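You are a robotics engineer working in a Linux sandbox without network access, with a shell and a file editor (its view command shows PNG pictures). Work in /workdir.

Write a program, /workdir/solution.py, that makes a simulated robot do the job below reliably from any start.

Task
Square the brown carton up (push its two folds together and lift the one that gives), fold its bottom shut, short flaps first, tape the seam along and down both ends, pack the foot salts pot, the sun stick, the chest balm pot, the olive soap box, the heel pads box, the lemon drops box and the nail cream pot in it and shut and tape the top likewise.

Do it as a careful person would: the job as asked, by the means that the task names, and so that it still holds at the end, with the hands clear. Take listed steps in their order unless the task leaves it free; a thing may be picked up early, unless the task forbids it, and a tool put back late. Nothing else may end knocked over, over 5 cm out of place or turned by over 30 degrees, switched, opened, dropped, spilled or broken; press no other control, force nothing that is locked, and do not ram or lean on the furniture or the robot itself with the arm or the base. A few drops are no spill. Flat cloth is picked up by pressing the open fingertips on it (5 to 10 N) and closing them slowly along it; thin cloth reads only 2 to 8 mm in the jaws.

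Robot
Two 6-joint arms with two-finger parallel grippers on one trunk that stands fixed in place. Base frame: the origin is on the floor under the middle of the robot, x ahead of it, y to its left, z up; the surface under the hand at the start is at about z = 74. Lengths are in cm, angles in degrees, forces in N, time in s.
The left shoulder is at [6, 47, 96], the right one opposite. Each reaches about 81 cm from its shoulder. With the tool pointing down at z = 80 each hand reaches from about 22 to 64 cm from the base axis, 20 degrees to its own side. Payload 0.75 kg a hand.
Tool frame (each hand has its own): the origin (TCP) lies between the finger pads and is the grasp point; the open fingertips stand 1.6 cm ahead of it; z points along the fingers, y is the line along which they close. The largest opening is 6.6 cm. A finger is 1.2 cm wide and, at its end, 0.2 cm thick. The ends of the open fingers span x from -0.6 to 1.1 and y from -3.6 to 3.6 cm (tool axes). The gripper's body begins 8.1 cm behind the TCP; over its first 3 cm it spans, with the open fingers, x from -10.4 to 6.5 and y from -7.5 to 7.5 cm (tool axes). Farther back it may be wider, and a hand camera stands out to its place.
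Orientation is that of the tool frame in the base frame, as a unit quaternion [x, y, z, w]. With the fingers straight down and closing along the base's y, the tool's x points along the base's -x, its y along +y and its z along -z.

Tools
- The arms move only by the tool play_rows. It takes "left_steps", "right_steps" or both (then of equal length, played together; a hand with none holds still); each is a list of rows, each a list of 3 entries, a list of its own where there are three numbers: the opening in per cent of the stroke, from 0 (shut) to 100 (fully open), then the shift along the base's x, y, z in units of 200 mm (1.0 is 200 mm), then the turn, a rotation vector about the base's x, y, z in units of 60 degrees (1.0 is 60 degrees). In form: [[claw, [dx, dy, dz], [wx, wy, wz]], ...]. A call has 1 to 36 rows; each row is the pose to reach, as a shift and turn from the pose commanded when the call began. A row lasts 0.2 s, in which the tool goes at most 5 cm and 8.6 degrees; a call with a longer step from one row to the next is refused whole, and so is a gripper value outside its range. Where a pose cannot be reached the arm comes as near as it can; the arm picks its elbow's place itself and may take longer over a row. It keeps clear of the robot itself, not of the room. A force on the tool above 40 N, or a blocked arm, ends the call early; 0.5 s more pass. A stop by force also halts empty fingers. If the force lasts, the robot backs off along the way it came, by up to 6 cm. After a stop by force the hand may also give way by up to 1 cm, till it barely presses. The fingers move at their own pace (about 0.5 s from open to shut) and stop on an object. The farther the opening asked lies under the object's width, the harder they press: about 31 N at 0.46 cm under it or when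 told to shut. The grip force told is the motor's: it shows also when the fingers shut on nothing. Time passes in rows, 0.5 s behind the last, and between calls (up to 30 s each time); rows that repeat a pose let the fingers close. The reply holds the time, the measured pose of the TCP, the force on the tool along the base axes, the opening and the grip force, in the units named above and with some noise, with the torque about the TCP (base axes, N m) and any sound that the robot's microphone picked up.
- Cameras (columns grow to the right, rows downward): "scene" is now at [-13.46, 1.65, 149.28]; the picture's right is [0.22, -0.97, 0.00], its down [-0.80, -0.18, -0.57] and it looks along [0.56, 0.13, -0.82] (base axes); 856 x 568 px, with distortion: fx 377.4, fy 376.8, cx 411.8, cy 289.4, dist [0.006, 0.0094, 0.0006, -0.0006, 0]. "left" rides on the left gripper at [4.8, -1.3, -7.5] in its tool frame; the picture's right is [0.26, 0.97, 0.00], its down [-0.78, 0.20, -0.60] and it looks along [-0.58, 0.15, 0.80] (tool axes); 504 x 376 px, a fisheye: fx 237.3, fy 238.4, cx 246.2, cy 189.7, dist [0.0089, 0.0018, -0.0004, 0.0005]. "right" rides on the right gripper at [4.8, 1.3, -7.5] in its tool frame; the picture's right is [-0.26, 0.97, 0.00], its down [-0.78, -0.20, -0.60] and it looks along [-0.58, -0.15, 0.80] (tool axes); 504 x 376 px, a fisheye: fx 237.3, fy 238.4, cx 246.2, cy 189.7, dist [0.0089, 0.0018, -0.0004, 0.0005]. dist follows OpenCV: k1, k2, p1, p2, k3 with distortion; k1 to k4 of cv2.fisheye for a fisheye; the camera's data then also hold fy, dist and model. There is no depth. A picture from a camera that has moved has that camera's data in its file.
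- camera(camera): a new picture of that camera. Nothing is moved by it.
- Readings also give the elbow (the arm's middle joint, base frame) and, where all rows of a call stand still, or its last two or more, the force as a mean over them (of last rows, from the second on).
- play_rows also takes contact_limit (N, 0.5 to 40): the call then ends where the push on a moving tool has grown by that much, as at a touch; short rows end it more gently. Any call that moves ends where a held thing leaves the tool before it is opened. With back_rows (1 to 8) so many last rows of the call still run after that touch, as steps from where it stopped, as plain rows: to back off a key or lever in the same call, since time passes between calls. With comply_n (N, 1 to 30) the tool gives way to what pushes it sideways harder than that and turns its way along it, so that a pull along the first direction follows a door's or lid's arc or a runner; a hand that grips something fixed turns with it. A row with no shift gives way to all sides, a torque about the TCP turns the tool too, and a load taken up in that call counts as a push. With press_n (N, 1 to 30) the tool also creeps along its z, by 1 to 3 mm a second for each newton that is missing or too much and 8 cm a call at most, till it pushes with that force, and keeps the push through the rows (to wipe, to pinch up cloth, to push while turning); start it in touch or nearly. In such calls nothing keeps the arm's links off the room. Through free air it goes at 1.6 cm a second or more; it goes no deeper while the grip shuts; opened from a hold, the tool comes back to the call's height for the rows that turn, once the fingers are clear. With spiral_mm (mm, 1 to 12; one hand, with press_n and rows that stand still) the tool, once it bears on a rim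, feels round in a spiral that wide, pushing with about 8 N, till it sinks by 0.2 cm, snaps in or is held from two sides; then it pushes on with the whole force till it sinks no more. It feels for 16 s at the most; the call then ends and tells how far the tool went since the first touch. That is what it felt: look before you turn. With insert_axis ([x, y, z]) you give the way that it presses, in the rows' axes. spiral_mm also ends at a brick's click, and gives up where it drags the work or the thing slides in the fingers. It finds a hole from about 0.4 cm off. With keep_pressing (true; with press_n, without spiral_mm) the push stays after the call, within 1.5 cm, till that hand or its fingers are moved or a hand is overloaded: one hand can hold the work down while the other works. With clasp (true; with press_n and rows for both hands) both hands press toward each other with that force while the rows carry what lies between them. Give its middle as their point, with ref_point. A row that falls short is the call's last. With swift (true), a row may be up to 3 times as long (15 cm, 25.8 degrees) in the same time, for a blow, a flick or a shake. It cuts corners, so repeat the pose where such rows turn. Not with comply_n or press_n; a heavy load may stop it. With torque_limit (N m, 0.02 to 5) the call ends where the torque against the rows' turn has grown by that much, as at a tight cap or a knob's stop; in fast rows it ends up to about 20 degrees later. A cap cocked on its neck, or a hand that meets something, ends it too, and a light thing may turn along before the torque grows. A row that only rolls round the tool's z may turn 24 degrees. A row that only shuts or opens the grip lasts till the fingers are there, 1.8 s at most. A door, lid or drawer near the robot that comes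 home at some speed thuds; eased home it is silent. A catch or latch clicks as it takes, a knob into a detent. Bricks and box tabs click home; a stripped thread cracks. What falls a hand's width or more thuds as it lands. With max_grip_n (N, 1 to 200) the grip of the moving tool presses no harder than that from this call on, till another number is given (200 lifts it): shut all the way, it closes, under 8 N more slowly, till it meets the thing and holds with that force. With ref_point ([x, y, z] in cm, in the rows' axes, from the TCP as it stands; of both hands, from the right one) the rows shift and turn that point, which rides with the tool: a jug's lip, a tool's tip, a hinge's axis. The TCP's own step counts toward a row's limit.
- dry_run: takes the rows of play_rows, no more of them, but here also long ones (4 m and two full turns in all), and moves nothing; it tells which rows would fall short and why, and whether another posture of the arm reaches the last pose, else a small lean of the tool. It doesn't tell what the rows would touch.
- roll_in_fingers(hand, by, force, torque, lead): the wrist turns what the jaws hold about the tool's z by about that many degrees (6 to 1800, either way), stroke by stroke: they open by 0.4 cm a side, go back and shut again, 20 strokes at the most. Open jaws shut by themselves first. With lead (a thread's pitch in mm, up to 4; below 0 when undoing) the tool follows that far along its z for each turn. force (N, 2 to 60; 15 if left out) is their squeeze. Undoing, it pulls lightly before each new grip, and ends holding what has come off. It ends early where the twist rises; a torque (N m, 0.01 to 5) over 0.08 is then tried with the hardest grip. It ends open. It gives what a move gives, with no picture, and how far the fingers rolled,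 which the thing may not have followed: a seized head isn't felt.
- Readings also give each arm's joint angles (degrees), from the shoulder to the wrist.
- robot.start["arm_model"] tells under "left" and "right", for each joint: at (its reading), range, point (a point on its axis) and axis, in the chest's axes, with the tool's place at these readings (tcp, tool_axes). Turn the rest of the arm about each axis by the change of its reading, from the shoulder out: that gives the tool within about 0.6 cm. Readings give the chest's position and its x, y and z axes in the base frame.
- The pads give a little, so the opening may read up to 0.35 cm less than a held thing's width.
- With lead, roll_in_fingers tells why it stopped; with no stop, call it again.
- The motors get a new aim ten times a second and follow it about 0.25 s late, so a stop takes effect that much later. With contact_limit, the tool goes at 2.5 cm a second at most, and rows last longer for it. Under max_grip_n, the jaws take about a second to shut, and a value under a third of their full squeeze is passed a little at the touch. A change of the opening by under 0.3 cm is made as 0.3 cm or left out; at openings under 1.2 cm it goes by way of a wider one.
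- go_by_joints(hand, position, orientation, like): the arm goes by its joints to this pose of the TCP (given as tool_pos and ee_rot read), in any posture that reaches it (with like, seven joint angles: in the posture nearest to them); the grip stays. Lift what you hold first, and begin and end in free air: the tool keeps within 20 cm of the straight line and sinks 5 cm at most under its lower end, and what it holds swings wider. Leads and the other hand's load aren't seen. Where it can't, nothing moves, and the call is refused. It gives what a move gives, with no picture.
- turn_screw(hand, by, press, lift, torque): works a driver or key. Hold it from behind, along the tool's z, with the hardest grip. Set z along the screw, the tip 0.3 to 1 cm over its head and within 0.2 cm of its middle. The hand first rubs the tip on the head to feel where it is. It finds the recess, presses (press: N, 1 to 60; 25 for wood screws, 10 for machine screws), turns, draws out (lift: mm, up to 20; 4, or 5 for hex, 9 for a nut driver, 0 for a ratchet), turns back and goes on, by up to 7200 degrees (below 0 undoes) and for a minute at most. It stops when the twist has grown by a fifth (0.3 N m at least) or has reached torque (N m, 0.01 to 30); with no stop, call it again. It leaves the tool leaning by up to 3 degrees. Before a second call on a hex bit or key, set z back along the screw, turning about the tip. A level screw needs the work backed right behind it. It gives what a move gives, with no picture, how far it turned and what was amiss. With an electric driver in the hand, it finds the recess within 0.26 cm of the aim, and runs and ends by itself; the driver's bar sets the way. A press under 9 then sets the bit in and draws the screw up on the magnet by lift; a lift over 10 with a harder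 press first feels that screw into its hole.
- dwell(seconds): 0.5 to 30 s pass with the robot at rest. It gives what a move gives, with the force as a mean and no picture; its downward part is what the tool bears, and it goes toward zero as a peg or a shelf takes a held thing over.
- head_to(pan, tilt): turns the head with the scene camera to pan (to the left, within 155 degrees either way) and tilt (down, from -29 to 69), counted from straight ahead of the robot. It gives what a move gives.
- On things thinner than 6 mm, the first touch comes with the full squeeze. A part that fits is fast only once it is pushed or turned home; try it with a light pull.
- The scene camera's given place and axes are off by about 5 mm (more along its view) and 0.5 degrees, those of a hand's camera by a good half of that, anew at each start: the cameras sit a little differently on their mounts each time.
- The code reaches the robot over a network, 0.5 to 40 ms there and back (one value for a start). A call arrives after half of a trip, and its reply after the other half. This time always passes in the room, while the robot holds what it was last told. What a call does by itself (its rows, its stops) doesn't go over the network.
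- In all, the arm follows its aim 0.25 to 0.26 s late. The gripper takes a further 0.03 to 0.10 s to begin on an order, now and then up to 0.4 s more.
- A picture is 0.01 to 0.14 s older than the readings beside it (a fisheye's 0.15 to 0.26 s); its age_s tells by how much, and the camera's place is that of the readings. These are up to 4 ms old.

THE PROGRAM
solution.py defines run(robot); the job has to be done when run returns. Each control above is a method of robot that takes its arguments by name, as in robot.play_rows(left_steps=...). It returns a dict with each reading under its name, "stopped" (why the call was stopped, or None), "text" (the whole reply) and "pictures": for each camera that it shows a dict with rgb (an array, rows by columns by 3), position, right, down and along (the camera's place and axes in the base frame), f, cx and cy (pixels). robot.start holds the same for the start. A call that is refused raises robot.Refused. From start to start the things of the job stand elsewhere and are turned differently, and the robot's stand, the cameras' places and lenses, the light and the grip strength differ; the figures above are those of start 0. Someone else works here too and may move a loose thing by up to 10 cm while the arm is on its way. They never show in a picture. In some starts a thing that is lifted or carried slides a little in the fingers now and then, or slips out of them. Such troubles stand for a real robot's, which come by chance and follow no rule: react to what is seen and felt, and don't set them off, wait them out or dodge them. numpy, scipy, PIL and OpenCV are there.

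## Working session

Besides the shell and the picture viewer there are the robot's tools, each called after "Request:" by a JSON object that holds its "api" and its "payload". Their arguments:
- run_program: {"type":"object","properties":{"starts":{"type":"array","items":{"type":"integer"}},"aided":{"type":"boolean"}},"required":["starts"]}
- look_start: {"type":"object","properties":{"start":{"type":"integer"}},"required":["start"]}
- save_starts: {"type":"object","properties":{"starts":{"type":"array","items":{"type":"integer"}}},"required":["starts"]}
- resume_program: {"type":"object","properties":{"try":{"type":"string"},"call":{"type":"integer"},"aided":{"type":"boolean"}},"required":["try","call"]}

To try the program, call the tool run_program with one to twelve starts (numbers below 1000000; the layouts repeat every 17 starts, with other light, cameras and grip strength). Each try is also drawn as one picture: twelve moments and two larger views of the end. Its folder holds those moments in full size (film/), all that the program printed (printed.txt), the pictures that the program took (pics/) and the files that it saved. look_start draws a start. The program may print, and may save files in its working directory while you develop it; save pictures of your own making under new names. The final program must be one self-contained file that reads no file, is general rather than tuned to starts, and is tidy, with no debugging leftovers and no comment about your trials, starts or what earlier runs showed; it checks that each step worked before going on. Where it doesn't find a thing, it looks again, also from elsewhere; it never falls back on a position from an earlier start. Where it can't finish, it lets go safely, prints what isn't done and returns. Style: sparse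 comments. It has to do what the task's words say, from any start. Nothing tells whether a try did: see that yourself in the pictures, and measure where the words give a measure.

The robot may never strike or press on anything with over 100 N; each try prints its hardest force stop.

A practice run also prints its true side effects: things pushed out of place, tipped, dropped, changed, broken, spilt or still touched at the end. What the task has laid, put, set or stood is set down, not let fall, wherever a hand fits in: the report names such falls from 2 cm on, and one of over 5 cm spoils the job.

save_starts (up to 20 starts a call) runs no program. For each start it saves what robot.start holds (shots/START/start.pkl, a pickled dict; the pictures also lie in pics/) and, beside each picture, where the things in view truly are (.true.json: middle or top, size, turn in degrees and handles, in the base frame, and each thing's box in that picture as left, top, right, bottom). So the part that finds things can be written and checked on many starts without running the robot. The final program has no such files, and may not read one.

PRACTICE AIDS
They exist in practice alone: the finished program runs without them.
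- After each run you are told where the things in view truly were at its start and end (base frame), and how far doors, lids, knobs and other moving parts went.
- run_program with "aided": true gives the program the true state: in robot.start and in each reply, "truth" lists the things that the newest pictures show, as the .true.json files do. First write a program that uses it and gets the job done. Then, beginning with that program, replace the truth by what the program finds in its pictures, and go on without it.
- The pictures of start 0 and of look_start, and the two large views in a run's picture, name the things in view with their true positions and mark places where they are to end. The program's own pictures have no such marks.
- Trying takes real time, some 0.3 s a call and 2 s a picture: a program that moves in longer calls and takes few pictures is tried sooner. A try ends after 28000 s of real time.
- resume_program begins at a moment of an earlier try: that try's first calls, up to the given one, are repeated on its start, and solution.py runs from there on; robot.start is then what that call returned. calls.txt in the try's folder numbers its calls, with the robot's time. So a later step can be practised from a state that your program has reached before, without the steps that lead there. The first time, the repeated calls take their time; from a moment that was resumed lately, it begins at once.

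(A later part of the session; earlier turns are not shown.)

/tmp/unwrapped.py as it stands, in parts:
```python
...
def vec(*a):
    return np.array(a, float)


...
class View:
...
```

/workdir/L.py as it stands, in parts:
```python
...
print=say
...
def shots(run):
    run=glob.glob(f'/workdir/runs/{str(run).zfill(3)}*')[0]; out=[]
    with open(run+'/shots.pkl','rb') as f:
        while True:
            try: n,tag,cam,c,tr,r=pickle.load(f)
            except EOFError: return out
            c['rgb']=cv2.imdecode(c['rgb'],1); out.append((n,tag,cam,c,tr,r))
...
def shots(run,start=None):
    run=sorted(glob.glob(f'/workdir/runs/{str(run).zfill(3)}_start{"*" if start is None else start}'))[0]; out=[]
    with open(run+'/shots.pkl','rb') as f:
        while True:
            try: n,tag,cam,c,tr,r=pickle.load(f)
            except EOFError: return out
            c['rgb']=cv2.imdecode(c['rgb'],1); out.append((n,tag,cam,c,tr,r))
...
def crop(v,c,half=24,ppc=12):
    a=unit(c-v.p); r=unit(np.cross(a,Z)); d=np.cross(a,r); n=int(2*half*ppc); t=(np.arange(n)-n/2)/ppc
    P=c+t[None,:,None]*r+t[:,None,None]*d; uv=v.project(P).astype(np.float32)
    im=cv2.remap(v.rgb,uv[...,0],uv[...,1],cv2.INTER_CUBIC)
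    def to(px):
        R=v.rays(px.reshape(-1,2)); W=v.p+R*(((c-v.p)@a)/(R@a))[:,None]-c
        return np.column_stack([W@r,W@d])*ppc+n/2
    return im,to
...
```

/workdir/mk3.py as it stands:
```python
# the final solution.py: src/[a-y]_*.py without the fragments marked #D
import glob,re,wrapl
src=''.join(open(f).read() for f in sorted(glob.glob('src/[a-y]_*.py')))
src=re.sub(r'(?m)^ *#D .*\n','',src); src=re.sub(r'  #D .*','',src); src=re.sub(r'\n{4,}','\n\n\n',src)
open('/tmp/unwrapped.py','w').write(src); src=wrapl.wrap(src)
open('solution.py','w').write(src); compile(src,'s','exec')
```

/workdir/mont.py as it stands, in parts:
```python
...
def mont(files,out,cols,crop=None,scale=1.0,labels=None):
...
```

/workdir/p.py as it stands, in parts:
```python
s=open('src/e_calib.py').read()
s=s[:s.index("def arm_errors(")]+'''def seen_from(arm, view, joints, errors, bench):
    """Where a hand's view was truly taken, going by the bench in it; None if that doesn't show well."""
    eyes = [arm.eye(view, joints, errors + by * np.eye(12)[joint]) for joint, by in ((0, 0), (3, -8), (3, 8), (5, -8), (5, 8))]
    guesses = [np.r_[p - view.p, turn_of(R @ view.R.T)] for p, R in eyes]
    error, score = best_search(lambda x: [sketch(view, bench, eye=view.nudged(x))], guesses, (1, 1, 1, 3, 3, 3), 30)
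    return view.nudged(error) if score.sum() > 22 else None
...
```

```bash
cd /workdir && cat src/c_arm.py src/g_bench.py src/m_job.py src/f_jgun.py
```

```text
# ---------------------------------------------------------------- arms

LOW = vec(-175, -104, 14, -175, -105, -175)
HIGH = vec(175, 70, 178, 175, 126, 175)
FRICTION = vec(.13, .66, .38, .15, .18, .2)
STIFFNESS = np.radians(vec(80, 220, 220, 55, 125, 9))
STROKE = 6.59
SPEED, SPIN = 3.5, 7.5
STRAIGHT_WRIST = 9
PICTURE_AGE = .3


def forward(side, q):
    """Tool position, tool axes and the six joints' axes and places."""
    k = -SIDE[side]
    R0 = rz(k * q[0])
    R1 = R0 @ ry(q[1])
    R2 = R1 @ ry(q[2])
    R3 = R2 @ rz(k * q[3])
    R5 = R3 @ ry(q[4]) @ rz(k * q[5])
    shoulder = vec(6, -47 * k, 96)
    elbow = shoulder + R1 @ (5.955, 0, 30)
    wrist = elbow + 30 * R2[:, 2]
    axes = np.array([k * Z, R0[:, 1], R0[:, 1], k * R2[:, 2], R3[:, 1], k * R5[:, 2]])
    return wrist + 20 * R5[:, 2], R5, axes, np.array([shoulder, shoulder, elbow, wrist, wrist, wrist])


def inverse(side, p, R):
    """The joint angles that reach a pose, with the wrist bent either way."""
    w = p - 20 * R[:, 2] - vec(6, 47 * SIDE[side], 96)
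    upper, fore = 30.585, 30.0
    c = (w @ w - upper ** 2 - fore ** 2) / (2 * upper * fore)
    if c > 1:
        return []
    bend = math.degrees(math.acos(max(-1, c)))
    q0 = atan(w[1], w[0])
    q1 = atan(math.hypot(w[0], w[1]), w[2]) - atan(fore * sin(bend), upper + fore * cos(bend)) - 11.22
    q2 = bend + 11.22
    M = (rz(q0) @ ry(q1 + q2)).T @ R
    q3, q4, q5 = atan(M[1, 2], M[0, 2]), atan(math.hypot(M[0, 2], M[1, 2]), M[2, 2]), atan(M[2, 1], -M[2, 0])
    k = -SIDE[side]
    return [vec(k * q0, q1, q2, k * q3 + flip, sign * q4, k * q5 + flip) for sign, flip in ((1, 0), (-1, 180))]


def room(q):
    return min((q - LOW).min(), (HIGH - q).min())


def between(a, b, t):
    push = None
    if a.push is not None or b.push is not None:
        f0, f1 = (np.zeros(3) if e.push is None else e.push[0] for e in (a, b))
        push = f0 + (f1 - f0) * t, (b.push or a.push)[1]
    return Pose(a.p + (b.p - a.p) * t, turn(turn_of(b.R @ a.R.T) * t) @ a.R, b.grip, push)


def pushing(pose):
    return 0 if pose.push is None else np.linalg.norm(pose.push[0])


def steps_between(a, b, speed=SPEED, spin=SPIN):
    return max(1, math.ceil(max(np.linalg.norm(b.p - a.p) / speed, np.linalg.norm(turn_of(b.R @ a.R.T)) / spin) - 1e-6))


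def filled(way):
    return [between(a, b, t) for a, b in zip(way, way[1:]) for t in np.linspace(0, 1, steps_between(a, b) + 1)[1:]]


class Arm:
    """One arm. Poses are true ones; commands lead them by the sag, friction and push that the soft joints need."""

    def __init__(self, side, reading):
        self.side, self.sign = side, SIDE[side]
        self.offset, self.mount, self.bias = np.zeros((3, 6))
        self.empty()
        self.read(reading)
        self.grip = self.opening
        self.restart()

    def empty(self):
        self.load, self.span, self.holds = None, 0, np.zeros((0, 4))

    def read(self, reading):
        self.joints = np.delete(vec(*reading[self.side + '_joint angles']), 2)
        self.opening = reading[self.side + '_opening']

    def restart(self):
        self.sent = Pose(*forward(self.side, self.joints - self.sag(self.joints))[:2])
        self.q, self.aim, self.slip, self.adrift = self.joints, self.pose, np.zeros(6), True

    def pose_at(self, q):
        return Pose(*forward(self.side, q + self.offset)[:2])

    @property
    def pose(self):
        return self.pose_at(self.joints)

    @property
    def tip(self):
        return self.pose.p + TIP * self.pose.R[:, 2]

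    def postures(self, pose, least=0):
        return [q for q in (wrap(q - self.offset) for q in inverse(self.side, pose.p, pose.R)) if room(q) > least]

    def posture(self, pose, near, least=0):
        return min(self.postures(pose, least), key=lambda q: np.abs(q - near).max(), default=None)

    def follow(self, q, way):
        """The postures along poses that come after q, and how far they stay from the joints' ends and from a flip."""
        postures, least = [q], room(q)
        for pose in filled([self.pose_at(q), *way]):
            following = self.posture(pose, q, -180)
            if following is None or following[4] * q[4] < 0:
                return postures, -99
            least, q = min(least, room(following), 45 - np.abs(following - q).max()), following
            postures.append(q)
        return postures, least

    def balls(self, q, grip=None):
        p, R, _, places = forward(self.side, q + self.offset)
        forearm = np.column_stack([places[2] + np.outer(np.arange(7) / 7, places[3] - places[2]), [5.3] + [3.8] * 6])
        pose = Pose(p, R)
        return np.vstack([hand_balls(pose, max(self.span, self.grip if grip is None else grip)), forearm, carried(self.holds, pose)])

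    def eye(self, view, joints, errors=None):
        """Where the hand's camera truly was for a view."""
        offset, mount = (self.offset, self.mount) if errors is None else (errors[:6], errors[6:])
        (p0, R0), (p, R) = forward(self.side, joints)[:2], forward(self.side, joints + offset)[:2]
        return p + R @ (R0.T @ (view.p - p0) + mount[:3]), R @ turn(mount[3:]) @ R0.T @ view.R

    def give(self, q, force, point):
        """How far the joints yield to a force on a point of the tool."""
        p, R, axes, places = forward(self.side, q + self.offset)
        return np.cross(axes, p + R @ point - places) @ force / 100 / STIFFNESS

    def sag(self, q):
        sag = self.bias + vec(0, .026 * (q[1] - 8), .25, 0, 0, 0)
        return sag if self.load is None else sag + self.give(q, -self.load[0] * Z, self.load[1])

    def command(self, pose):
        q = self.posture(pose, self.q, -3)
        self.slip = np.clip(self.slip + (q - self.q) / .25, -1, 1)
        self.q, self.aim = q, pose
        if pose.grip is not None:
            self.grip = pose.grip
        lead = FRICTION * self.slip - self.sag(q)
        if pose.push is not None:
            lead += self.give(q, *pose.push)
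        return Pose(*forward(self.side, q + lead)[:2], self.grip)

    def learn(self):
        """In free air: takes the error that is left into the bias, and returns it in cm."""
        error = self.joints - self.q
        if np.abs(error).max() < 6:
            self.bias = self.bias + error
            self.slip = np.where(np.abs(error) > .15, -np.sign(error), self.slip)
        return np.linalg.norm(self.pose.p - self.aim.p)


class Body:
    def __init__(self, robot):
        self.robot = robot
        self.arms = {side: Arm(side, robot.start) for side in SIDE}
        self.left, self.right = self.arms['left'], self.arms['right']
        self.head = np.zeros(6)
        self.furniture = furniture(0)
        self.things, self.wood = {}, {}
        self.sounds = []

    def other(self, arm):
        return self.right if arm is self.left else self.left

    def obstacles(self, *but):
        return self.furniture + [block for name, block in self.things.items() if name not in but]

    def take(self, reply):
        for arm in self.arms.values():
            arm.read(reply)
            if reply['stopped']:
                arm.restart()
        self.sounds += str(reply.get('heard') or '').replace(',', ' ').split()
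        return not reply['stopped']

    def go(self, speed=SPEED, spin=SPIN, hold=0, options=None, **ways):
        """Moves straight through poses, given for left, right or both. Ways of equal length keep step."""
        ways = {s: [self.arms[s].aim] + ([w] if isinstance(w, Pose) else list(w)) for s, w in ways.items()}
        counts = {s: [max(steps_between(a, b, speed, spin), math.ceil((pushing(b) - pushing(a)) / 3))
                      for a, b in zip(w, w[1:])] for s, w in ways.items()}
        if len({len(w) for w in ways.values()}) == 1:
            counts = dict.fromkeys(ways, np.max(list(counts.values()), 0))
        poses = {s: [between(a, b, (i + 1) / n) if i + 1 < n else b for a, b, n in zip(w, w[1:], counts[s]) for i in range(n)]
                 for s, w in ways.items()}
        for s, way in poses.items():
            for pose in way:
                if not self.arms[s].postures(pose, -3):
                    raise Failed(f'the {s} arm does not reach {pose.p.round()}')
        last = {s: self.arms[s].sent for s in ways}
        rows = []
        for i in range(max(map(len, poses.values())) + hold):
            now = {s: self.arms[s].command(w[min(i, len(w) - 1)]) for s, w in poses.items()}
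            n = max(steps_between(last[s], now[s], 4.9, 8.4) for s in now)
            rows += [{s: between(last[s], now[s], (j + 1) / n) for s in now} for j in range(n)]
            last = now
        return all(self.play(rows[i:i + 36], options or {}) for i in range(0, len(rows), 36))

    def move(self, arm, way, **how):
        return self.go(**{arm.side: way}, **how)

    def grip(self, arm, opening, options=None):
        """Moves the fingers only, and waits till they are there."""
        arm.grip, arm.aim = opening, arm.aim._replace(grip=opening)
        self.play([{arm.side: arm.sent._replace(grip=opening)}] * 2, options or {})

    def play(self, rows, options):
        steps = {}
        for side in rows[0]:
            sent = self.arms[side].sent
            steps[side + '_steps'] = [[float(np.clip(100 * r[side].grip / STROKE, 0, 100)),
                                       ((r[side].p - sent.p) / 20).tolist(),
                                       (turn_of(r[side].R @ sent.R.T) / 60).tolist()] for r in rows]
        try:
            reply = self.robot.play_rows(**steps, **options)
        except self.robot.Refused as refusal:
            for side in rows[0]:
                self.arms[side].restart()
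            raise Failed(f'a move was refused ({refusal})') from refusal
        if not self.take(reply):
            return False
        short = [int(row) for key in reply if 'out of reach' in key for row in re.findall(r'\d+', str(reply[key]))[:1]]
        for side, row in rows[min(short, default=len(rows)) - 1].items():
            if short:
                self.arms[side].restart()
            self.arms[side].sent = row
        return not short

    def settle(self, *arms, within=.2):
        for _ in range(2):
            off = [arm for arm in arms if arm.learn() > within]
            if not off:
                break
            self.go(**{arm.side: arm.aim for arm in off})

    def hop(self, arm, q):
        """A short move by the joints: it crosses the straight wrist, and makes the commanded pose known again."""
        p, R = forward(arm.side, q)[:2]
        try:
            done = self.take(self.robot.go_by_joints(hand=arm.side, position=p.tolist(), like=np.insert(q, 2, 0).tolist(),
                                                     orientation=Rotation.from_matrix(R).as_quat().tolist()))
        except self.robot.Refused:
            return False
        if done:
            arm.sent, arm.q, arm.aim, arm.bias, arm.adrift = Pose(p, R), q, arm.pose_at(q), np.zeros(6), False
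        return done

    def fit_postures(self, arm, pose, ahead):
        """The postures at a pose that suit the poses ahead, the best first."""
        walls, options = self.furniture[-4:], []
        for q in arm.postures(pose):
            postures, least = arm.follow(q, ahead)
            if least > 0 and min(gap(arm.balls(posture), walls) for posture in postures[::2]) > .5:
                options.append((np.abs(q - arm.q).max() / 40 + 2 * (q[4] * arm.q[4] < 0) - min(least, 15), q))
        return [q for _, q in sorted(options, key=lambda option: option[0])]

    def stops_to(self, arm, goal, grip, wary):
        blocks, other = self.obstacles(), self.other(arm).balls(self.other(arm).q)

        def clearance(q):
            balls = arm.balls(q, grip)
            return min(gap(balls, blocks), gap_between(balls, other) - 1)

        ends = [(q, clearance(q) - .3) for q in (arm.q, goal)]

        def free(q):
            most, pace = (10, 3) if wary and abs(q[4]) < STRAIGHT_WRIST else (3, 15 if wary else 40)
            need = min(most, *(least + np.abs(q - end).max() / pace for end, least in ends))
            return room(q) > min(2, room(arm.q), room(goal)) - .1 and clearance(q) > need

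        def rising(q):
            raised = [arm.posture(shifted(arm.pose_at(q), up * Z), q) for up in (8, 16)]
            return [via for via in raised if via is not None] + [vec(q0, -20, 80, *q[3:]) for q0 in (q[0], 15)]

        return route(free, arm.q, goal, rising(arm.q) + rising(goal)[::-1])

    def travel(self, arm, pose, ahead=()):
        """Goes to a pose round everything that is known."""
        grip = arm.grip if pose.grip is None else pose.grip
        for wary, goal in itertools.product((True, False), self.fit_postures(arm, pose, ahead)):
            if np.abs(goal - arm.q).max() < .5 and grip == arm.grip:
                return
            stops = self.stops_to(arm, goal, grip, wary)
            if stops:
                break
        else:
            raise Failed(f'the {arm.side} arm finds no way to {pose.p.round()}')
        way = [a + (b - a) * t for a, b in zip([arm.q] + stops, stops)
               for t in np.linspace(0, 1, math.ceil(np.abs(b - a).max() / 1.5) + 1)[1:]] or [goal]
        if np.abs(goal - arm.q).max() > 30:
            arm.bias = np.zeros(6)
        if not self.along(arm, way, grip):
            raise Failed(f'the {arm.side} arm was stopped on its way')
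        if arm.adrift:
            self.hop(arm, goal)
        self.move(arm, pose)

    def along(self, arm, way, grip):
        poses, last = [], arm.q
        for q, following in zip(way, way[1:] + [None]):
            if following is not None and abs(q[4]) < STRAIGHT_WRIST:
                continue
            pose = arm.pose_at(q)._replace(grip=grip)
            if q[4] * last[4] < 0 or np.abs(q - last).max() > 14:
                if (poses and not self.move(arm, poses)) or not self.hop(arm, q):
                    return False
                poses, last = [], q
            elif following is None or abs(following[4]) < STRAIGHT_WRIST or np.abs(following - last).max() > 12 or \
                    steps_between(arm.pose_at(last), arm.pose_at(following), 4.4, 8) > 1:
                poses, last = poses + [pose], q
        return not poses or self.move(arm, poses, speed=4.5, spin=8.1)

    def look(self, arm=None):
        camera = arm.side if arm else 'scene'
        time.sleep(PICTURE_AGE)
        view = View(self.robot.camera(camera=camera)['pictures'][camera], self.wood.get(camera))
        view.p, view.R = arm.eye(view, arm.joints) if arm else view.nudged(self.head)
        return view


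# ---------------------------------------------------------------- the bench and what stands on it

PARKED = {side: Pose(vec(31, 41 * k, 108), DOWN, STROKE) for side, k in SIDE.items()}


class Bench:
    """Knows where things are, and looks for them."""

    def __init__(self, robot):
        self.body = Body(robot)
        self.left, self.right = self.body.left, self.body.right
        self.items = goods()
< truncated lines 342-345 >
...ms):
        for arm in arms:
            try:
                self.body.travel(arm, PARKED[arm.side])
            except Failed:
                for each in (self.body.other(arm), arm):
                    self.body.travel(each, PARKED[each.side])

    def get_ready(self):
        body = self.body
        body.things = {'bench': between_corners((0, -70, 0), (110, 70, 86)), 'sheet': between_corners((64, -70, 0), (110, 70, 104))}
        body.take(body.robot.head_to(pan=0, tilt=50))
        self.park(self.left, self.right)
        scene = body.look()
        board, flat = find_bench(scene)
        body.furniture = furniture(find_booth(scene))
        shots = []
        for arm in (self.left, self.right):
            for q in SURVEY:
                body.travel(arm, arm.pose_at(vec(*q)))
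                shots.append((arm, body.look(arm), arm.joints))
            self.park(arm)
        self.board, self.flat = fit_errors(body, scene, shots, board, flat)
        for arm, view, joints in shots:
            view.p, view.R = arm.eye(view, joints)
        for side in SIDE:
            body.wood[side] = wood_tone([view for arm, view, _ in shots if arm.side == side], self.board)
        scene.p, scene.R = scene.nudged(body.head)
        scene.wood = body.wood['scene'] = wood_tone([scene], self.board)
        board = Block(vec(*self.board[:2], TABLE), rz(self.board[2]), vec(17, 47, BOARD - TABLE))
        body.furniture = [board, *furniture(find_booth(scene))]
        body.things = {'sheet': find_sheet(scene)}
        self.note_flat(self.flat)
        self.seek_gun()
        self.gun_home = self.gun

    def note_flat(self, flat):
        self.flat = flat
        self.body.things['carton'] = Block(vec(*flat[:2], BOARD), rz(flat[2]), vec(12.8, 18.6, 1.4))

    def note_gun(self, gun):
        self.gun = gun
        for name in GUN_PARTS:
            self.body.things.pop(name, None)
        if gun:
            self.body.things.update(gun_blocks(gun))  #D gunseen(self)

    def floor(self, points):
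        """The height of what bears a thing under each point."""
        sheet = self.body.things['sheet']
        on_board = (np.abs((points[..., :2] - self.board[:2]) @ rz(self.board[2])[:2, :2]) < (17, 47)).all(-1)
        depth, across, _ = np.moveaxis((points - sheet.centre) @ sheet.axes, -1, 0)
        slope = np.where(np.abs(across) < sheet.half[1], points[..., 2] - (depth + sheet.half[0]) / sheet.axes[2, 0], 0)
        inside = self.carton.encloses(points) if self.carton else False
        return np.maximum(np.where(inside, CARTON_FLOOR, np.where(on_board, BOARD, TABLE)), slope)

    def look(self, arm=None):
        view = self.body.look(arm)
        view.hide(*(block for name, block in self.body.things.items() if name in GUN_PARTS))
        return view

    def peek(self, arm, point, views=(), distance=15, side=(0, 0, 0)):
        """A hand's view of a point, from that side, or from another than these views, with nothing in between."""
        blocks, options = self.body.obstacles(), []
        screens = [block for block in self.body.things.values() if gap(vec((*point, 2)), [block]) > 0]
        for heading, tilt, far in itertools.product(range(-150, 151, 30), (10, 30, 50, 70), (0, 8)):
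            R = rz(heading) @ ry(-tilt) @ DOWN
            pose = Pose(point - (distance + far) * R[:, 2], R, STROKE)
            sight = unit(point - pose.p - R @ (4.8, 0, -7.5))
            alike = sum(max(0, unit(point - view.p) @ sight - .6) for view in views) + sight @ side
            screened = gap(np.linspace((*point, 1), (*point - 24 * sight, 1), 13), screens) < 0
            cost = 400 * alike + 200 * screened + 5 * far + tilt / 3
            options += [(cost + np.abs(q - arm.q).max() / 3, q) for q in arm.postures(pose, 8)]
        for _, q in sorted(options, key=lambda option: option[0]):
            if gap(arm.balls(q), blocks) > 3:
                self.body.travel(arm, arm.pose_at(q)._replace(grip=STROKE))
                return self.look(arm)
        raise Failed(f'the {arm.side} hand gets no view of {point.round()}')

    def arm_for(self, point):
        return self.left if point[1] > 0 else self.right

    def note(self, item):
        self.body.things[item.name] = item.block()

    def places_of(self, item, view):
        """Where a view may show an item, the likeliest first."""
        found = [(item.fit([view], self.floor, place), item.centre, item.axes) for place in item.likely_places(view, self.floor)]
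        taken, places = [other.centre for other in self.items if other.known and other is not item], []
        for score, centre, axes in sorted(found, key=lambda entry: -entry[0]):
            if score > .5 and centre[2] < 88 and all(math.dist(centre, place) > 3 for place in taken):
                taken.append(centre)
                places.append((centre, axes))
        return places

    def take_stock(self):
        """Notes where the head's camera shows the goods that are not yet known, or no longer where they were."""
        self.park(self.left, self.right)
        scene = self.look()
        for item in self.items:
            if item.known and not (self.carton and self.carton.encloses(item.centre)) and not item.shows_near(scene):
                item.lose(item.centre)
        for item in sorted(self.items, key=lambda item: item.mark not in GAUDY):
            for item.centre, item.axes in () if item.known else self.places_of(item, scene)[:1]:
                item.views = [scene]
                self.note(item)

    def outlooks(self, lost_at):
        """Views of where a thing was lost, then of the whole bench: the head's, then the hands'."""
        if lost_at is not None:
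            self.park(self.body.other(self.arm_for(lost_at)))
            with contextlib.suppress(Failed):
                yield self.peek(self.arm_for(lost_at), lost_at, distance=20)
        self.park(self.left, self.right)
        yield self.look()
        for arm in (self.left, self.right):
            for x, y in ((58, 14), (55, 34), (36, 36), (30, 10)):
                with contextlib.suppress(Failed):
                    yield self.peek(arm, vec(x, self.board[1] + y * arm.sign, 77), distance=22)
            self.park(arm)

    def seek_gun(self):
        views = []
        for view in self.outlooks(None):
            views.append(view)
            gun = find_gun(views)
            if gun and gun.R[2, 2] < 1:
                views.append(self.peek(self.right, on_gun(gun, GUN_MIDDLE), views, 24))
                gun = find_gun(views)
            self.note_gun(gun)
            if self.gun:
                return
        raise Failed('the tape gun is not to be found')

    def inspect(self, item, view):
        """Takes a close look where a view has shown an item; says whether it is there."""
        place, views = item.centre, [view]
        arm = self.arm_for(place)
        self.note(item)
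        self.park(self.body.other(arm))
        for _ in range(2):
            views.append(self.peek(arm, place, views))
            score = item.fit(views, self.floor, place)
            if item.tilt < 1 and score > 1:
                break
        self.note(item)
        in_sight = np.mean([item.in_sight(view) for view in views])
        item.known = score > .7 * in_sight and any(item.shows_in(view) for view in views[1:])
        item.views = views if item.known else []
        return item.known

    def find(self, item):
        likeliest = self.body.things.get(item.name)
        if item.views and self.inspect(item, item.views[0]):
            return
        for view in self.outlooks(item.lost_at):
            for item.centre, item.axes in self.places_of(item, view):
                if self.inspect(item, view):
                    return
        self.body.things.pop(item.name, None)
        if likeliest:
            self.body.things[item.name] = likeliest
        raise Failed(f'the {item.name} is not to be found')


# ---------------------------------------------------------------- the job

class Job(Packer):
    def stages(self):
        stow = 'putting the tape gun back', self.stow_gun
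        return [('finding the bench', self.get_ready), ('clearing the goods out of the way', self.clear_bench),
                ('squaring the carton up', self.square_up), ('standing it up', self.stand_up),
                ('folding and taping its bottom', self.seal), stow, ('turning it over', self.turn_over),
                ('packing the goods', self.pack_all), ('folding and taping its top', self.seal), stow,
                ('drawing the hands back', lambda: self.park(self.left, self.right))]

    def withdraw(self):
        """After a mishap the hands let go and draw back."""
        if self.right.load:
            self.put_gun_back()
        if self.carton and self.carton.shut:
            self.lift_off()
        for arm in (self.left, self.right):
            with contextlib.suppress(Failed):
                self.let_go(arm)
                self.park(arm)

    def do(self, stage):
        """Does a stage, and after a mishap goes on with it from what is then seen. Returns the trouble that is left."""
        for tries_left in (3, 2, 1, 0):
            try:
                stage()
                return None
            except Failed as trouble:
                with contextlib.suppress(Failed):
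                    self.withdraw()
                    if self.carton and tries_left:
                        self.see_carton()
                if not tries_left or self.right.load:
                    return trouble
                print(f'Once more: {trouble}.')


def run(robot):
    job = Job(robot)
    stages = job.stages()
    for i, (_, stage) in enumerate(stages):
        trouble = job.do(stage)
        if trouble:
            print(f'Stopped, because {trouble}. Not done: {"; ".join(name for name, _ in stages[i:])}.')
            return
    print('The carton is packed, shut and taped.')


# ---------------------------------------------------------------- finding the tape gun

def ring(x, y, z, radius, count, kind):
    a = (np.arange(count)[:, None] + (0, .5, 1)) * 360 / count
    return Edges(np.stack([x + radius * cos(a), y + radius * sin(a), z + 0 * a], -1), np.full(count, kind))


GUN_EDGES = joined(ring(3.75, .95, 80.3, 5.4, 14, STEP), ring(3.75, .95, 80.3, 3.67, 12, EITHER), edges([
    ((-15.3, -3, 79.3), (-2.7, -3, 79.3), STEP, 6), ((-15.3, -.7, 79.3), (-2.7, -.7, 79.3), STEP, 6),
    ((-15.3, -3, 79.3), (-15.3, -.7, 79.3), STEP, 1), ((-2.7, -3, 79.3), (-2.7, -.7, 79.3), STEP, 1)]))
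GUN_PARTS = {'gun handle': ((-15.6, -3.5, 75.5), (-2, -.3, 79.6)), 'gun roll': ((-1.8, -4.6, 75), (9.3, 6.5, 80.5)),
             'gun head': ((8, -6.6, 75), (15.8, 2, 80.6)), 'gun plate': ((-6.3, -4.6, 75), (8, 1.5, 75.4))}
GRIP, GUN_MIDDLE, HUB = vec(-9, -1.85, 77.8), vec(0, 0, 77.8), vec(3.75, .95, 77.8)
GUN_HANDLE = Item('handle', (12.6, 2.3, 3), 'red', (1, 'red'))
GUN_ROLL = Item('roll', (10.8, 5), 'orange', (0, 'orange', 'red', 'grey'), (.99, 'orange'), (1, 'orange', 'red'))

# The ways in which the gun can come to rest: its handle's height, its pitch and its roll.
GUN_RESTS = (77.8, 0, 0), (84, 15, 0), (77.2, -4, 180), (78.5, -21, -90), (90, 50, -90), (81.5, -7, 90)


def on_gun(gun, point):
    """Where a point of the gun is. The gun's pose is that of the middle of its handle."""
    return gun.p + gun.R @ (point - GRIP)


def astray(gun, home):
    """How far the gun is out of that place, in parts of what is allowed."""
    shift = math.dist(on_gun(gun, GUN_MIDDLE), on_gun(home, GUN_MIDDLE))
    return max(shift / 5, np.linalg.norm(turn_of(gun.R @ home.R.T)) / 30)


def gun_blocks(gun):
    blocks = {name: between_corners(*corners) for name, corners in GUN_PARTS.items()}
    return {name: Block(on_gun(gun, block.centre), gun.R, block.half) for name, block in blocks.items()}


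def resting_gun(views, expected, height, *tilts):
    """The pose near this way of resting that suits the colours best: its worth, the pose and whether it convinces."""
    rng = np.random.default_rng(0)
    spots = np.array([(x, y, height) for x in np.arange(18, 90, 1.5) for y in np.arange(-70, 40, 1.5)])
    red = sum(sample(cv2.blur(view.shares['red'] * view.clear, (5, 5)), view.project(spots)) for view in views)
    crowd = np.array([(*spot, yaw, *tilts) for spot in spots[np.argsort(-red)[:50]] for yaw in range(0, 360, 12)])
    for i in range(14):
        guns = Pose(crowd[:, :3], Rotation.from_euler('ZYX', crowd[:, 3:], True).as_matrix())
        handle = np.clip([GUN_HANDLE.likeness(view, guns.p, guns.R, i > 1) for view in views], 0, None)
        roll = np.clip([GUN_ROLL.likeness(view, on_gun(guns, HUB), guns.R, i > 1) / 2 for view in views], 0, None)
        worth = (handle + roll).sum(0) - (((crowd[:, 4:] - tilts) / 50) ** 2).sum(1)
        worth += .15 * (guns.R * expected.R).sum((1, 2)) if expected else .3 * np.abs(guns.R[:, 2, 2])
        best, *others = np.argsort(-worth)[:16]
        crowd = scattered(crowd[[best, *others]], vec(1, 1, .4, 6, 3, 6) * .82 ** i, rng)
    #D worth[best] > 1.5 and print('  ', handle[:, best], roll[:, best], fm(crowd[0]))
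    gun, score = Pose(guns.p[best], guns.R[best]), (handle + roll)[:, best].max()
    if expected and astray(gun, expected) < 1.5:
        return worth[best], gun, score > .8
    return worth[best], gun, score > 1.3 and roll[:, best].max() > .25


def hub_up(x, y, yaw, pitch=0, roll=0, up=0):
    """The pose of a gun with its hub there and its nose on the board."""
    R = rz(yaw) @ ry(pitch) @ rx(roll)
    return Pose(vec(x, y, BOARD + up + R[2] @ (HUB - NOSE)) + R @ (GRIP - HUB), R)


def outlined_gun(views, gun, pitches, spread):
    """The pose near a rough one whose outline suits the views best, and its score."""
    def model(x):
        lying = hub_up(*x)
        return [sketch(view, GUN_EDGES._replace(points=lying.p + (GUN_EDGES.points - GRIP) @ lying.R.T)) for view in views]

    hub, yaw, guesses = on_gun(gun, HUB), atan(gun.R[1, 0], gun.R[0, 0]), []
    for pitch, by in itertools.product(pitches, (0, -2, 2)):
        sight, height = hub - views[0].p, on_gun(hub_up(0, 0, 0, pitch), HUB)[2]
        guesses.append((*(hub + sight * (height - hub[2]) / sight[2])[:2], yaw + by, pitch, 0, 0)[:len(spread)])
    x, score = best_search(model, guesses, spread)  #D print('  outline', fm(x), score.sum())
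    return hub_up(*x), score.sum()


def find_gun(views, expected=None):
    """The gun's pose, however it lies, or None. Hub up, flat or leaning on something, its outline tells the pose exactly."""
    _, gun, convincing = max((resting_gun(views, expected, *rest) for rest in GUN_RESTS), key=lambda fit: fit[0])
    if not convincing:
        return None
    if gun.R[2, 2] < .8:
        return gun
    flat, score = outlined_gun(views, gun, (0,), (1.5, 1.5, 2))
    leaning, better = outlined_gun(views, gun, (8, 16, 24), (1.2, 1.2, 2, 4, 7, .4))
    return leaning if better > 1.2 * score and leaning.R[2, 2] < cos(8) else flat
```

```bash
cd /workdir && python mk3.py && python unused.py; wc solution.py; cp solution.py old/solution_148.py; rm -rf old/src_148; cp -r src old/src_148; cat e5.py; cat U.py; cat L.py
```

```text
unused def run 2620
[(100, 259), (110, 113), (120, 1), (130, 0), (140, 0), (150, 0)]
  2628  16204 128425 solution.py
def run(robot):
    global END,JOB
    robot=Spy(robot); j=restore(STATE,robot); JOB=j; b=j.body; arm=j.right
    for a in (j.left,j.right): a.read(robot.start); a.grip=a.opening; a.bias=np.zeros(6); a.restart()
    j.withdraw(); j.see_carton(); say(j.do(j.stow_gun))
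    for k in DROPS:
        try:
            j.put_in_place(); j.park(j.left); j.take_gun(); j.gun=shifted(j.gun_home,-.8*X); way=j.gun_way()
            j.with_gun(way[:7:-1],speed=2.5,spin=6); b.settle(arm); L=[arm.aim]+[shifted(pose,up*Z) for pose,up in zip(way[7:1:-1],LANDING)]
            n=int(k); b.move(arm,L[:n+1]+[between(L[n],L[n+1],k-n)],speed=1.2,spin=5)
            b.grip(arm,3.2); b.grip(arm,0); arm.empty(); j.note_gun(None); j.withdraw(); j.see_carton(); j.seek_gun(); g=j.gun
            say('drop',k,robot.n,fm(g.p),fm(Rotation.from_matrix(g.R).as_euler('ZYX',True),0),fm(j.carton.numbers[:3])); save(j,f'd{k}')
            t=j.do(j.stow_gun); say('  ->',t,robot.n,f'{j.gun_astray():.2f}')
            if t: break
            j.see_carton()
        except Exception as e:
            import traceback; print(traceback.format_exc()); say('FAILED',k,repr(e),[f.name for f in traceback.extract_tb(e.__traceback__)][1:]); break
DROPS=[1.6,1,2,.2,2.6,1.3,3.2]
# offline view of an unaided run: j,V=load(run,start); V(n) is the corrected View of picture n
from L import *
from fake import Fake
import os
_s=pickle.load(open('/workdir/shots/0/start.pkl','rb'))
MOUNT={}
for h in SIDE:
    v=View(_s['pictures'][h]); p,R=forward(h,np.delete(vec(*_s[h+'_joint angles']),2))[:2]; MOUNT[h]=R.T@(v.p-p),R.T@v.R
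def toolof(v,h):
    R=v.R@MOUNT[h][1].T; u,_,w=np.linalg.svd(R); R=u@w; return Pose(v.p-R@MOUNT[h][0],R)
def load(run,start):
    d=f'/workdir/runs/{run}_start{start}/pics'
    F={}
    for f in glob.glob(d+'/*.png'):
        n,cam=f.split('/')[-1][:-4].split('_')
        if int(n): F[int(n)]=cam,f
    def raw(n,wood=None):
        cam,f=F[n]; c=json.load(open(f[:-4]+'.json')); c['rgb']=np.array(Image.open(f).convert('RGB')); return View(c,wood)
    j=Job(Fake()); b=j.body; order=sorted(F); queue=list(order)
    def V(n,near=None):
        cam=F[n][0]; v=raw(n,b.wood.get(cam))
        if cam=='scene': v.p,v.R=v.nudged(b.head)
        else:
            arm=b.arms[cam]; P=toolof(v,cam); near=arm.q if near is None else near
            arm.joints=min([wrap(q) for q in inverse(cam,P.p,P.R)],key=lambda q:np.abs(q-near).max()+1000*(room(q)<-1))
            v.p,v.R=arm.eye(v,arm.joints)
        return v
    def look(arm=None):
        n=queue.pop(0); assert F[n][0]==(arm.side if arm else 'scene'),(n,F[n]); return V(n)
    f=f'/workdir/runs/{run}_start{start}/job.pkl'
    if os.path.exists(f):
        j=unflatten(pickle.load(open(f,'rb')),{}); b=j.body; b.robot=Fake({h:b.arms[h].joints for h in SIDE})
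    else:
        b.look=look; j.get_ready(); del b.look; pickle.dump(flatten(j,set()),open(f,'wb'))
    def W(n,near=None):
        v=V(n,near); v.hide(*(block for name,block in b.things.items() if name in GUN_PARTS)); return v
    W.F=F; W.plain=V
    return j,W
import glob
import re
exec(re.sub(r'(?m)^( *)#D ',r'\1',''.join(open(f).read() for f in sorted(glob.glob('/workdir/src/[a-y]_*.py')))).replace('  #D ','; '))
CALL0=0
exec(open('/workdir/src/dev.py').read())
print=say
from PIL import Image
from mont import mont
def shots(run):
    run=glob.glob(f'/workdir/runs/{str(run).zfill(3)}*')[0]; out=[]
    with open(run+'/shots.pkl','rb') as f:
        while True:
            try: n,tag,cam,c,tr,r=pickle.load(f)
            except EOFError: return out
            c['rgb']=cv2.imdecode(c['rgb'],1); out.append((n,tag,cam,c,tr,r))
import tools
def view(S,target=(36,-9,92),f=700,w=504,h=376,cols=3):
    mont([tools.upright(s[3],list(target),f=f,w=w,h=h) if s[2]=='scene' else Image.fromarray(s[3]['rgb']).resize((w,h)) for s in S],'/workdir/v/a.png',cols,labels=[f'{s[0]} {s[1]}' for s in S])
HAND=np.array([(0,3.6,1.6),(0,-3.6,1.6)]+[(x,y,z) for x in (-2.5,2.5) for y in (-7.5,7.5) for z in (-8.1,-11)]+[(6.5,y,z) for y in (-2,2) for z in (-7.5,-11)]+[(-10.4,y,z) for y in (-3,3) for z in (-9,-15)]+[(x,y,-20) for x in (-4,4) for y in (-4,4)])
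def clear(P):
    W=P.p+HAND@P.R.T; plat=np.maximum(W[:,0]-18.5,W[:,2]-83.3).min()
    return min(plat,(W[2:,2]-74.9).min())
def track(side,way,q=None,first=None):
    Q=[]
    for P in way:
        S=postures(side,P.p,P.R)
        if not S: return None
        q=(S[first or 0] if q is None else min(S,key=lambda s:np.abs(s-q).max())); Q.append(q)
    return np.array(Q)
def marg(side,way):
    best=-99
    for f in (0,1):
        Q=track(side,way,first=f)
        if Q is not None: best=max(best,min(min(room(q) for q in Q),60-np.abs(np.diff(Q,axis=0)).max() if len(Q)>1 else 99))
    return best
def yawn(y): return vec(-sin(y),cos(y),0)

def shots(run,start=None):
    run=sorted(glob.glob(f'/workdir/runs/{str(run).zfill(3)}_start{"*" if start is None else start}'))[0]; out=[]
    with open(run+'/shots.pkl','rb') as f:
        while True:
            try: n,tag,cam,c,tr,r=pickle.load(f)
            except EOFError: return out
            c['rgb']=cv2.imdecode(c['rgb'],1); out.append((n,tag,cam,c,tr,r))
def ortho(v,x0,x1,y0,y1,z,ppc=10,F=None):
    xs=x1-np.arange(int((x1-x0)*ppc))/ppc; ys=y1-np.arange(int((y1-y0)*ppc))/ppc
    A,B=np.meshgrid(xs,ys,indexing='ij'); P=np.stack([A,B,np.full(A.shape,z)],-1)
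    if F is not None: P=F[0]+P@F[1].T
    uv=v.project(P).astype(np.float32)
    return cv2.remap(v.rgb,uv[...,0],uv[...,1],cv2.INTER_CUBIC)
def draw(d,s=None,scale=1):
    im=cv2.resize(d.view.rgb,None,fx=scale,fy=scale,interpolation=cv2.INTER_CUBIC)
    for i,m in enumerate(d.pixels[:,1]):
        if not d.shown[i] or np.abs(m).max()>3000: continue
        m=(m+.5)*scale-.5; cv2.circle(im,tuple(int(x*4) for x in m),5,(0,255,0) if s is None or s[i]>.25 else (255,0,255),-1,cv2.LINE_AA,2)
    return Image.fromarray(im)
def ck(run,start,name='ready'):
    return unflatten(pickle.load(open(f'/workdir/runs/{run:03d}_start{start}/ck_{name}.pkl','rb'))[1],{})
def trueview(j,s):
    v=View(s[3]); cam=s[2]
    v.p,v.R=v.nudged(j.body.head) if cam=='scene' else j.body.arms[cam].eye(v,np.delete(vec(*s[5][cam+'_joint angles']),2)); return v
import json
def truth(st):
    T={}
    for f in sorted(glob.glob(f'/workdir/shots/{st%17}/pics/*.true.json')):
        for t in json.load(open(f))['things']: T[t['name']]=t
    return T
def calibrated(st):
    from fake import Fake
    j=Job(Fake()); b=j.body; j.board,j.flat,b.head,A=pickle.load(open(f'/workdir/runs/063_start{st}/cal.pkl','rb'))
    for h,(o,m) in A.items(): b.arms[h].offset,b.arms[h].mount=o,m
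    return j
def crop(v,c,half=24,ppc=12):
    a=unit(c-v.p); r=unit(np.cross(a,Z)); d=np.cross(a,r); n=int(2*half*ppc); t=(np.arange(n)-n/2)/ppc
    P=c+t[None,:,None]*r+t[:,None,None]*d; uv=v.project(P).astype(np.float32)
    im=cv2.remap(v.rgb,uv[...,0],uv[...,1],cv2.INTER_CUBIC)
    def to(px):
        R=v.rays(px.reshape(-1,2)); W=v.p+R*(((c-v.p)@a)/(R@a))[:,None]-c
        return np.column_stack([W@r,W@d])*ppc+n/2
    return im,to
def sheet(run,start,tags=None,ck_=None,c=None,cols=4,half=22,ppc=8,cam=None,out='v/a.png'):
    S=[s for s in shots(run,start) if (tags is None or s[0] in tags or s[1] in tags) and (cam is None or s[2]==cam)]
    n=int(2*half*ppc)
    ims=[Image.fromarray(crop(View(s[3]),vec(*(c or (37,-6,86))),half,ppc)[0]) if s[2]=='scene' else Image.fromarray(s[3]['rgb']).resize((n,n*3//4)) for s in S]
    mont(ims,out,cols,labels=[f'{s[0]} {s[1]}' for s in S])
def over(c,v,half=20,ppc=12,centre=None):
    im,to=crop(v,c.centre if centre is None else centre,half,ppc); d=c.sketch(v); sc=responses(d,2)[1][:,2:7].max(1)
    for p,sh,s in zip(d.pixels,d.shown,sc):
        if sh:
            m=to(p[1])[0]; cv2.circle(im,(int(m[0]*4),int(m[1]*4)),7,(0,255,0) if s>.25 else (255,0,255),-1,cv2.LINE_AA,2)
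    return Image.fromarray(im)
def why(j,arm,way,but=('carton',)):
    out=[]; blocks=j.body.obstacles(*but)
    for q in arm.postures(way[1],-30):
        (B,a),(A,b)=arm.follow(q,way[:1]),arm.follow(q,way[2:]); Q=np.array(B[::-1]+A)
        g=[gap(padded(arm.balls(p,way[1].grip)),blocks) for p in Q]
        out.append(f'room{min(a,b):.0f} gap{min(g):.1f}@{np.argmin(g)}/{len(Q)} lo{fm(Q.min(0),0)} hi{fm(Q.max(0),0)}')
    return ' || '.join(out)
def forces(run,st):
    F=[]
    with open(f'/workdir/runs/{run:03d}_start{st}/forces.pkl','rb') as f:
        while True:
            try: F.append(pickle.load(f))
            except EOFError: return F
```

```bash
cd /workdir && cat runs/147_start55/log.txt | tail -30; ls runs/147_start55; python - <<'E'
from L import *
S=shots(147,55); print([(s[0],s[2]) for s in S])
E
```

```text
   [0.   0.   0.   0.   0.86] [0.44 0.   0.   0.   0.  ] (32.4,-29.2,76.8,170.7,1.5,186.4)
   [0.7 0.  0.  0.  0. ] [0.35 0.   0.   0.   0.46] (21.7,-21.6,78.2,333.9,-18.0,-93.3)
   [0.   0.   0.   0.   0.86 0.  ] [0.44 0.   0.   0.   0.   0.  ] (32.4,-29.2,76.8,170.7,1.5,186.4)
   [0.7 0.  0.  0.  0.  0. ] [0.35 0.   0.   0.   0.46 0.  ] (21.7,-21.6,78.2,333.9,-18.0,-93.3)
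   [0.   0.   0.   0.   0.86 0.   0.  ] [0.44 0.   0.   0.   0.   0.   0.  ] (32.4,-29.2,76.8,170.7,1.5,186.4)
   [0.7 0.  0.  0.  0.  0.  0. ] [0.35 0.   0.   0.   0.46 0.   0.  ] (21.7,-21.6,78.2,333.9,-18.0,-93.3)
   [0.   0.   0.   0.   0.85 0.   0.   0.  ] [0.4 0.  0.  0.  0.  0.  0.  0. ] (32.0,-28.2,77.7,172.9,1.1,183.0)
   [0.68 0.   0.   0.   0.   0.   0.   0.22] [0.28 0.   0.   0.   0.44 0.   0.   0.  ] (21.4,-21.2,78.6,332.3,-20.9,-84.6)
   [0.   0.   0.   0.   0.86 0.   0.   0.   0.  ] [0.41 0.   0.   0.   0.   0.   0.   0.   0.  ] (32.3,-28.8,77.0,170.5,1.7,180.7)
   [0.64 0.   0.   0.   0.   0.   0.   0.53 0.57] [0.32 0.   0.   0.   0.34 0.   0.   0.   0.  ] (22.0,-21.9,77.2,334.6,-25.1,-92.9)
calls.txt
film
film.png
forces.pkl
log.txt
pics
printed.txt
shots.pkl
solution.py
[(917, 'scene'), (920, 'left'), (923, 'left'), (926, 'left'), (929, 'left'), (934, 'right'), (937, 'right'), (940, 'right'), (943, 'right')]
```

```bash
cd /workdir && python - <<'E'
from L import *
S=shots(147,55)
ims=[Image.fromarray(crop(View(s[3]),vec(32,-20,80),24,10)[0]) if s[2]=='scene' else Image.fromarray(s[3]['rgb']).resize((480,360)) for s in S if s[2]!='left']
mont(ims,'v/a.png',3)
E
cat runs/147_start55/printed.txt | tail -20
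```

```text
Traceback (most recent call last):
  File "solution.py", line 2751, in run
    b.hop(arm,arm.joints); j.seek_gun(); way=j.grasp_gun(j.retrieving_way)
                           ~~~~~~~~~~^^
  File "solution.py", line 1449, in seek_gun
    raise Failed('the tape gun is not to be found')
<run_path>.Failed: the tape gun is not to be found
```

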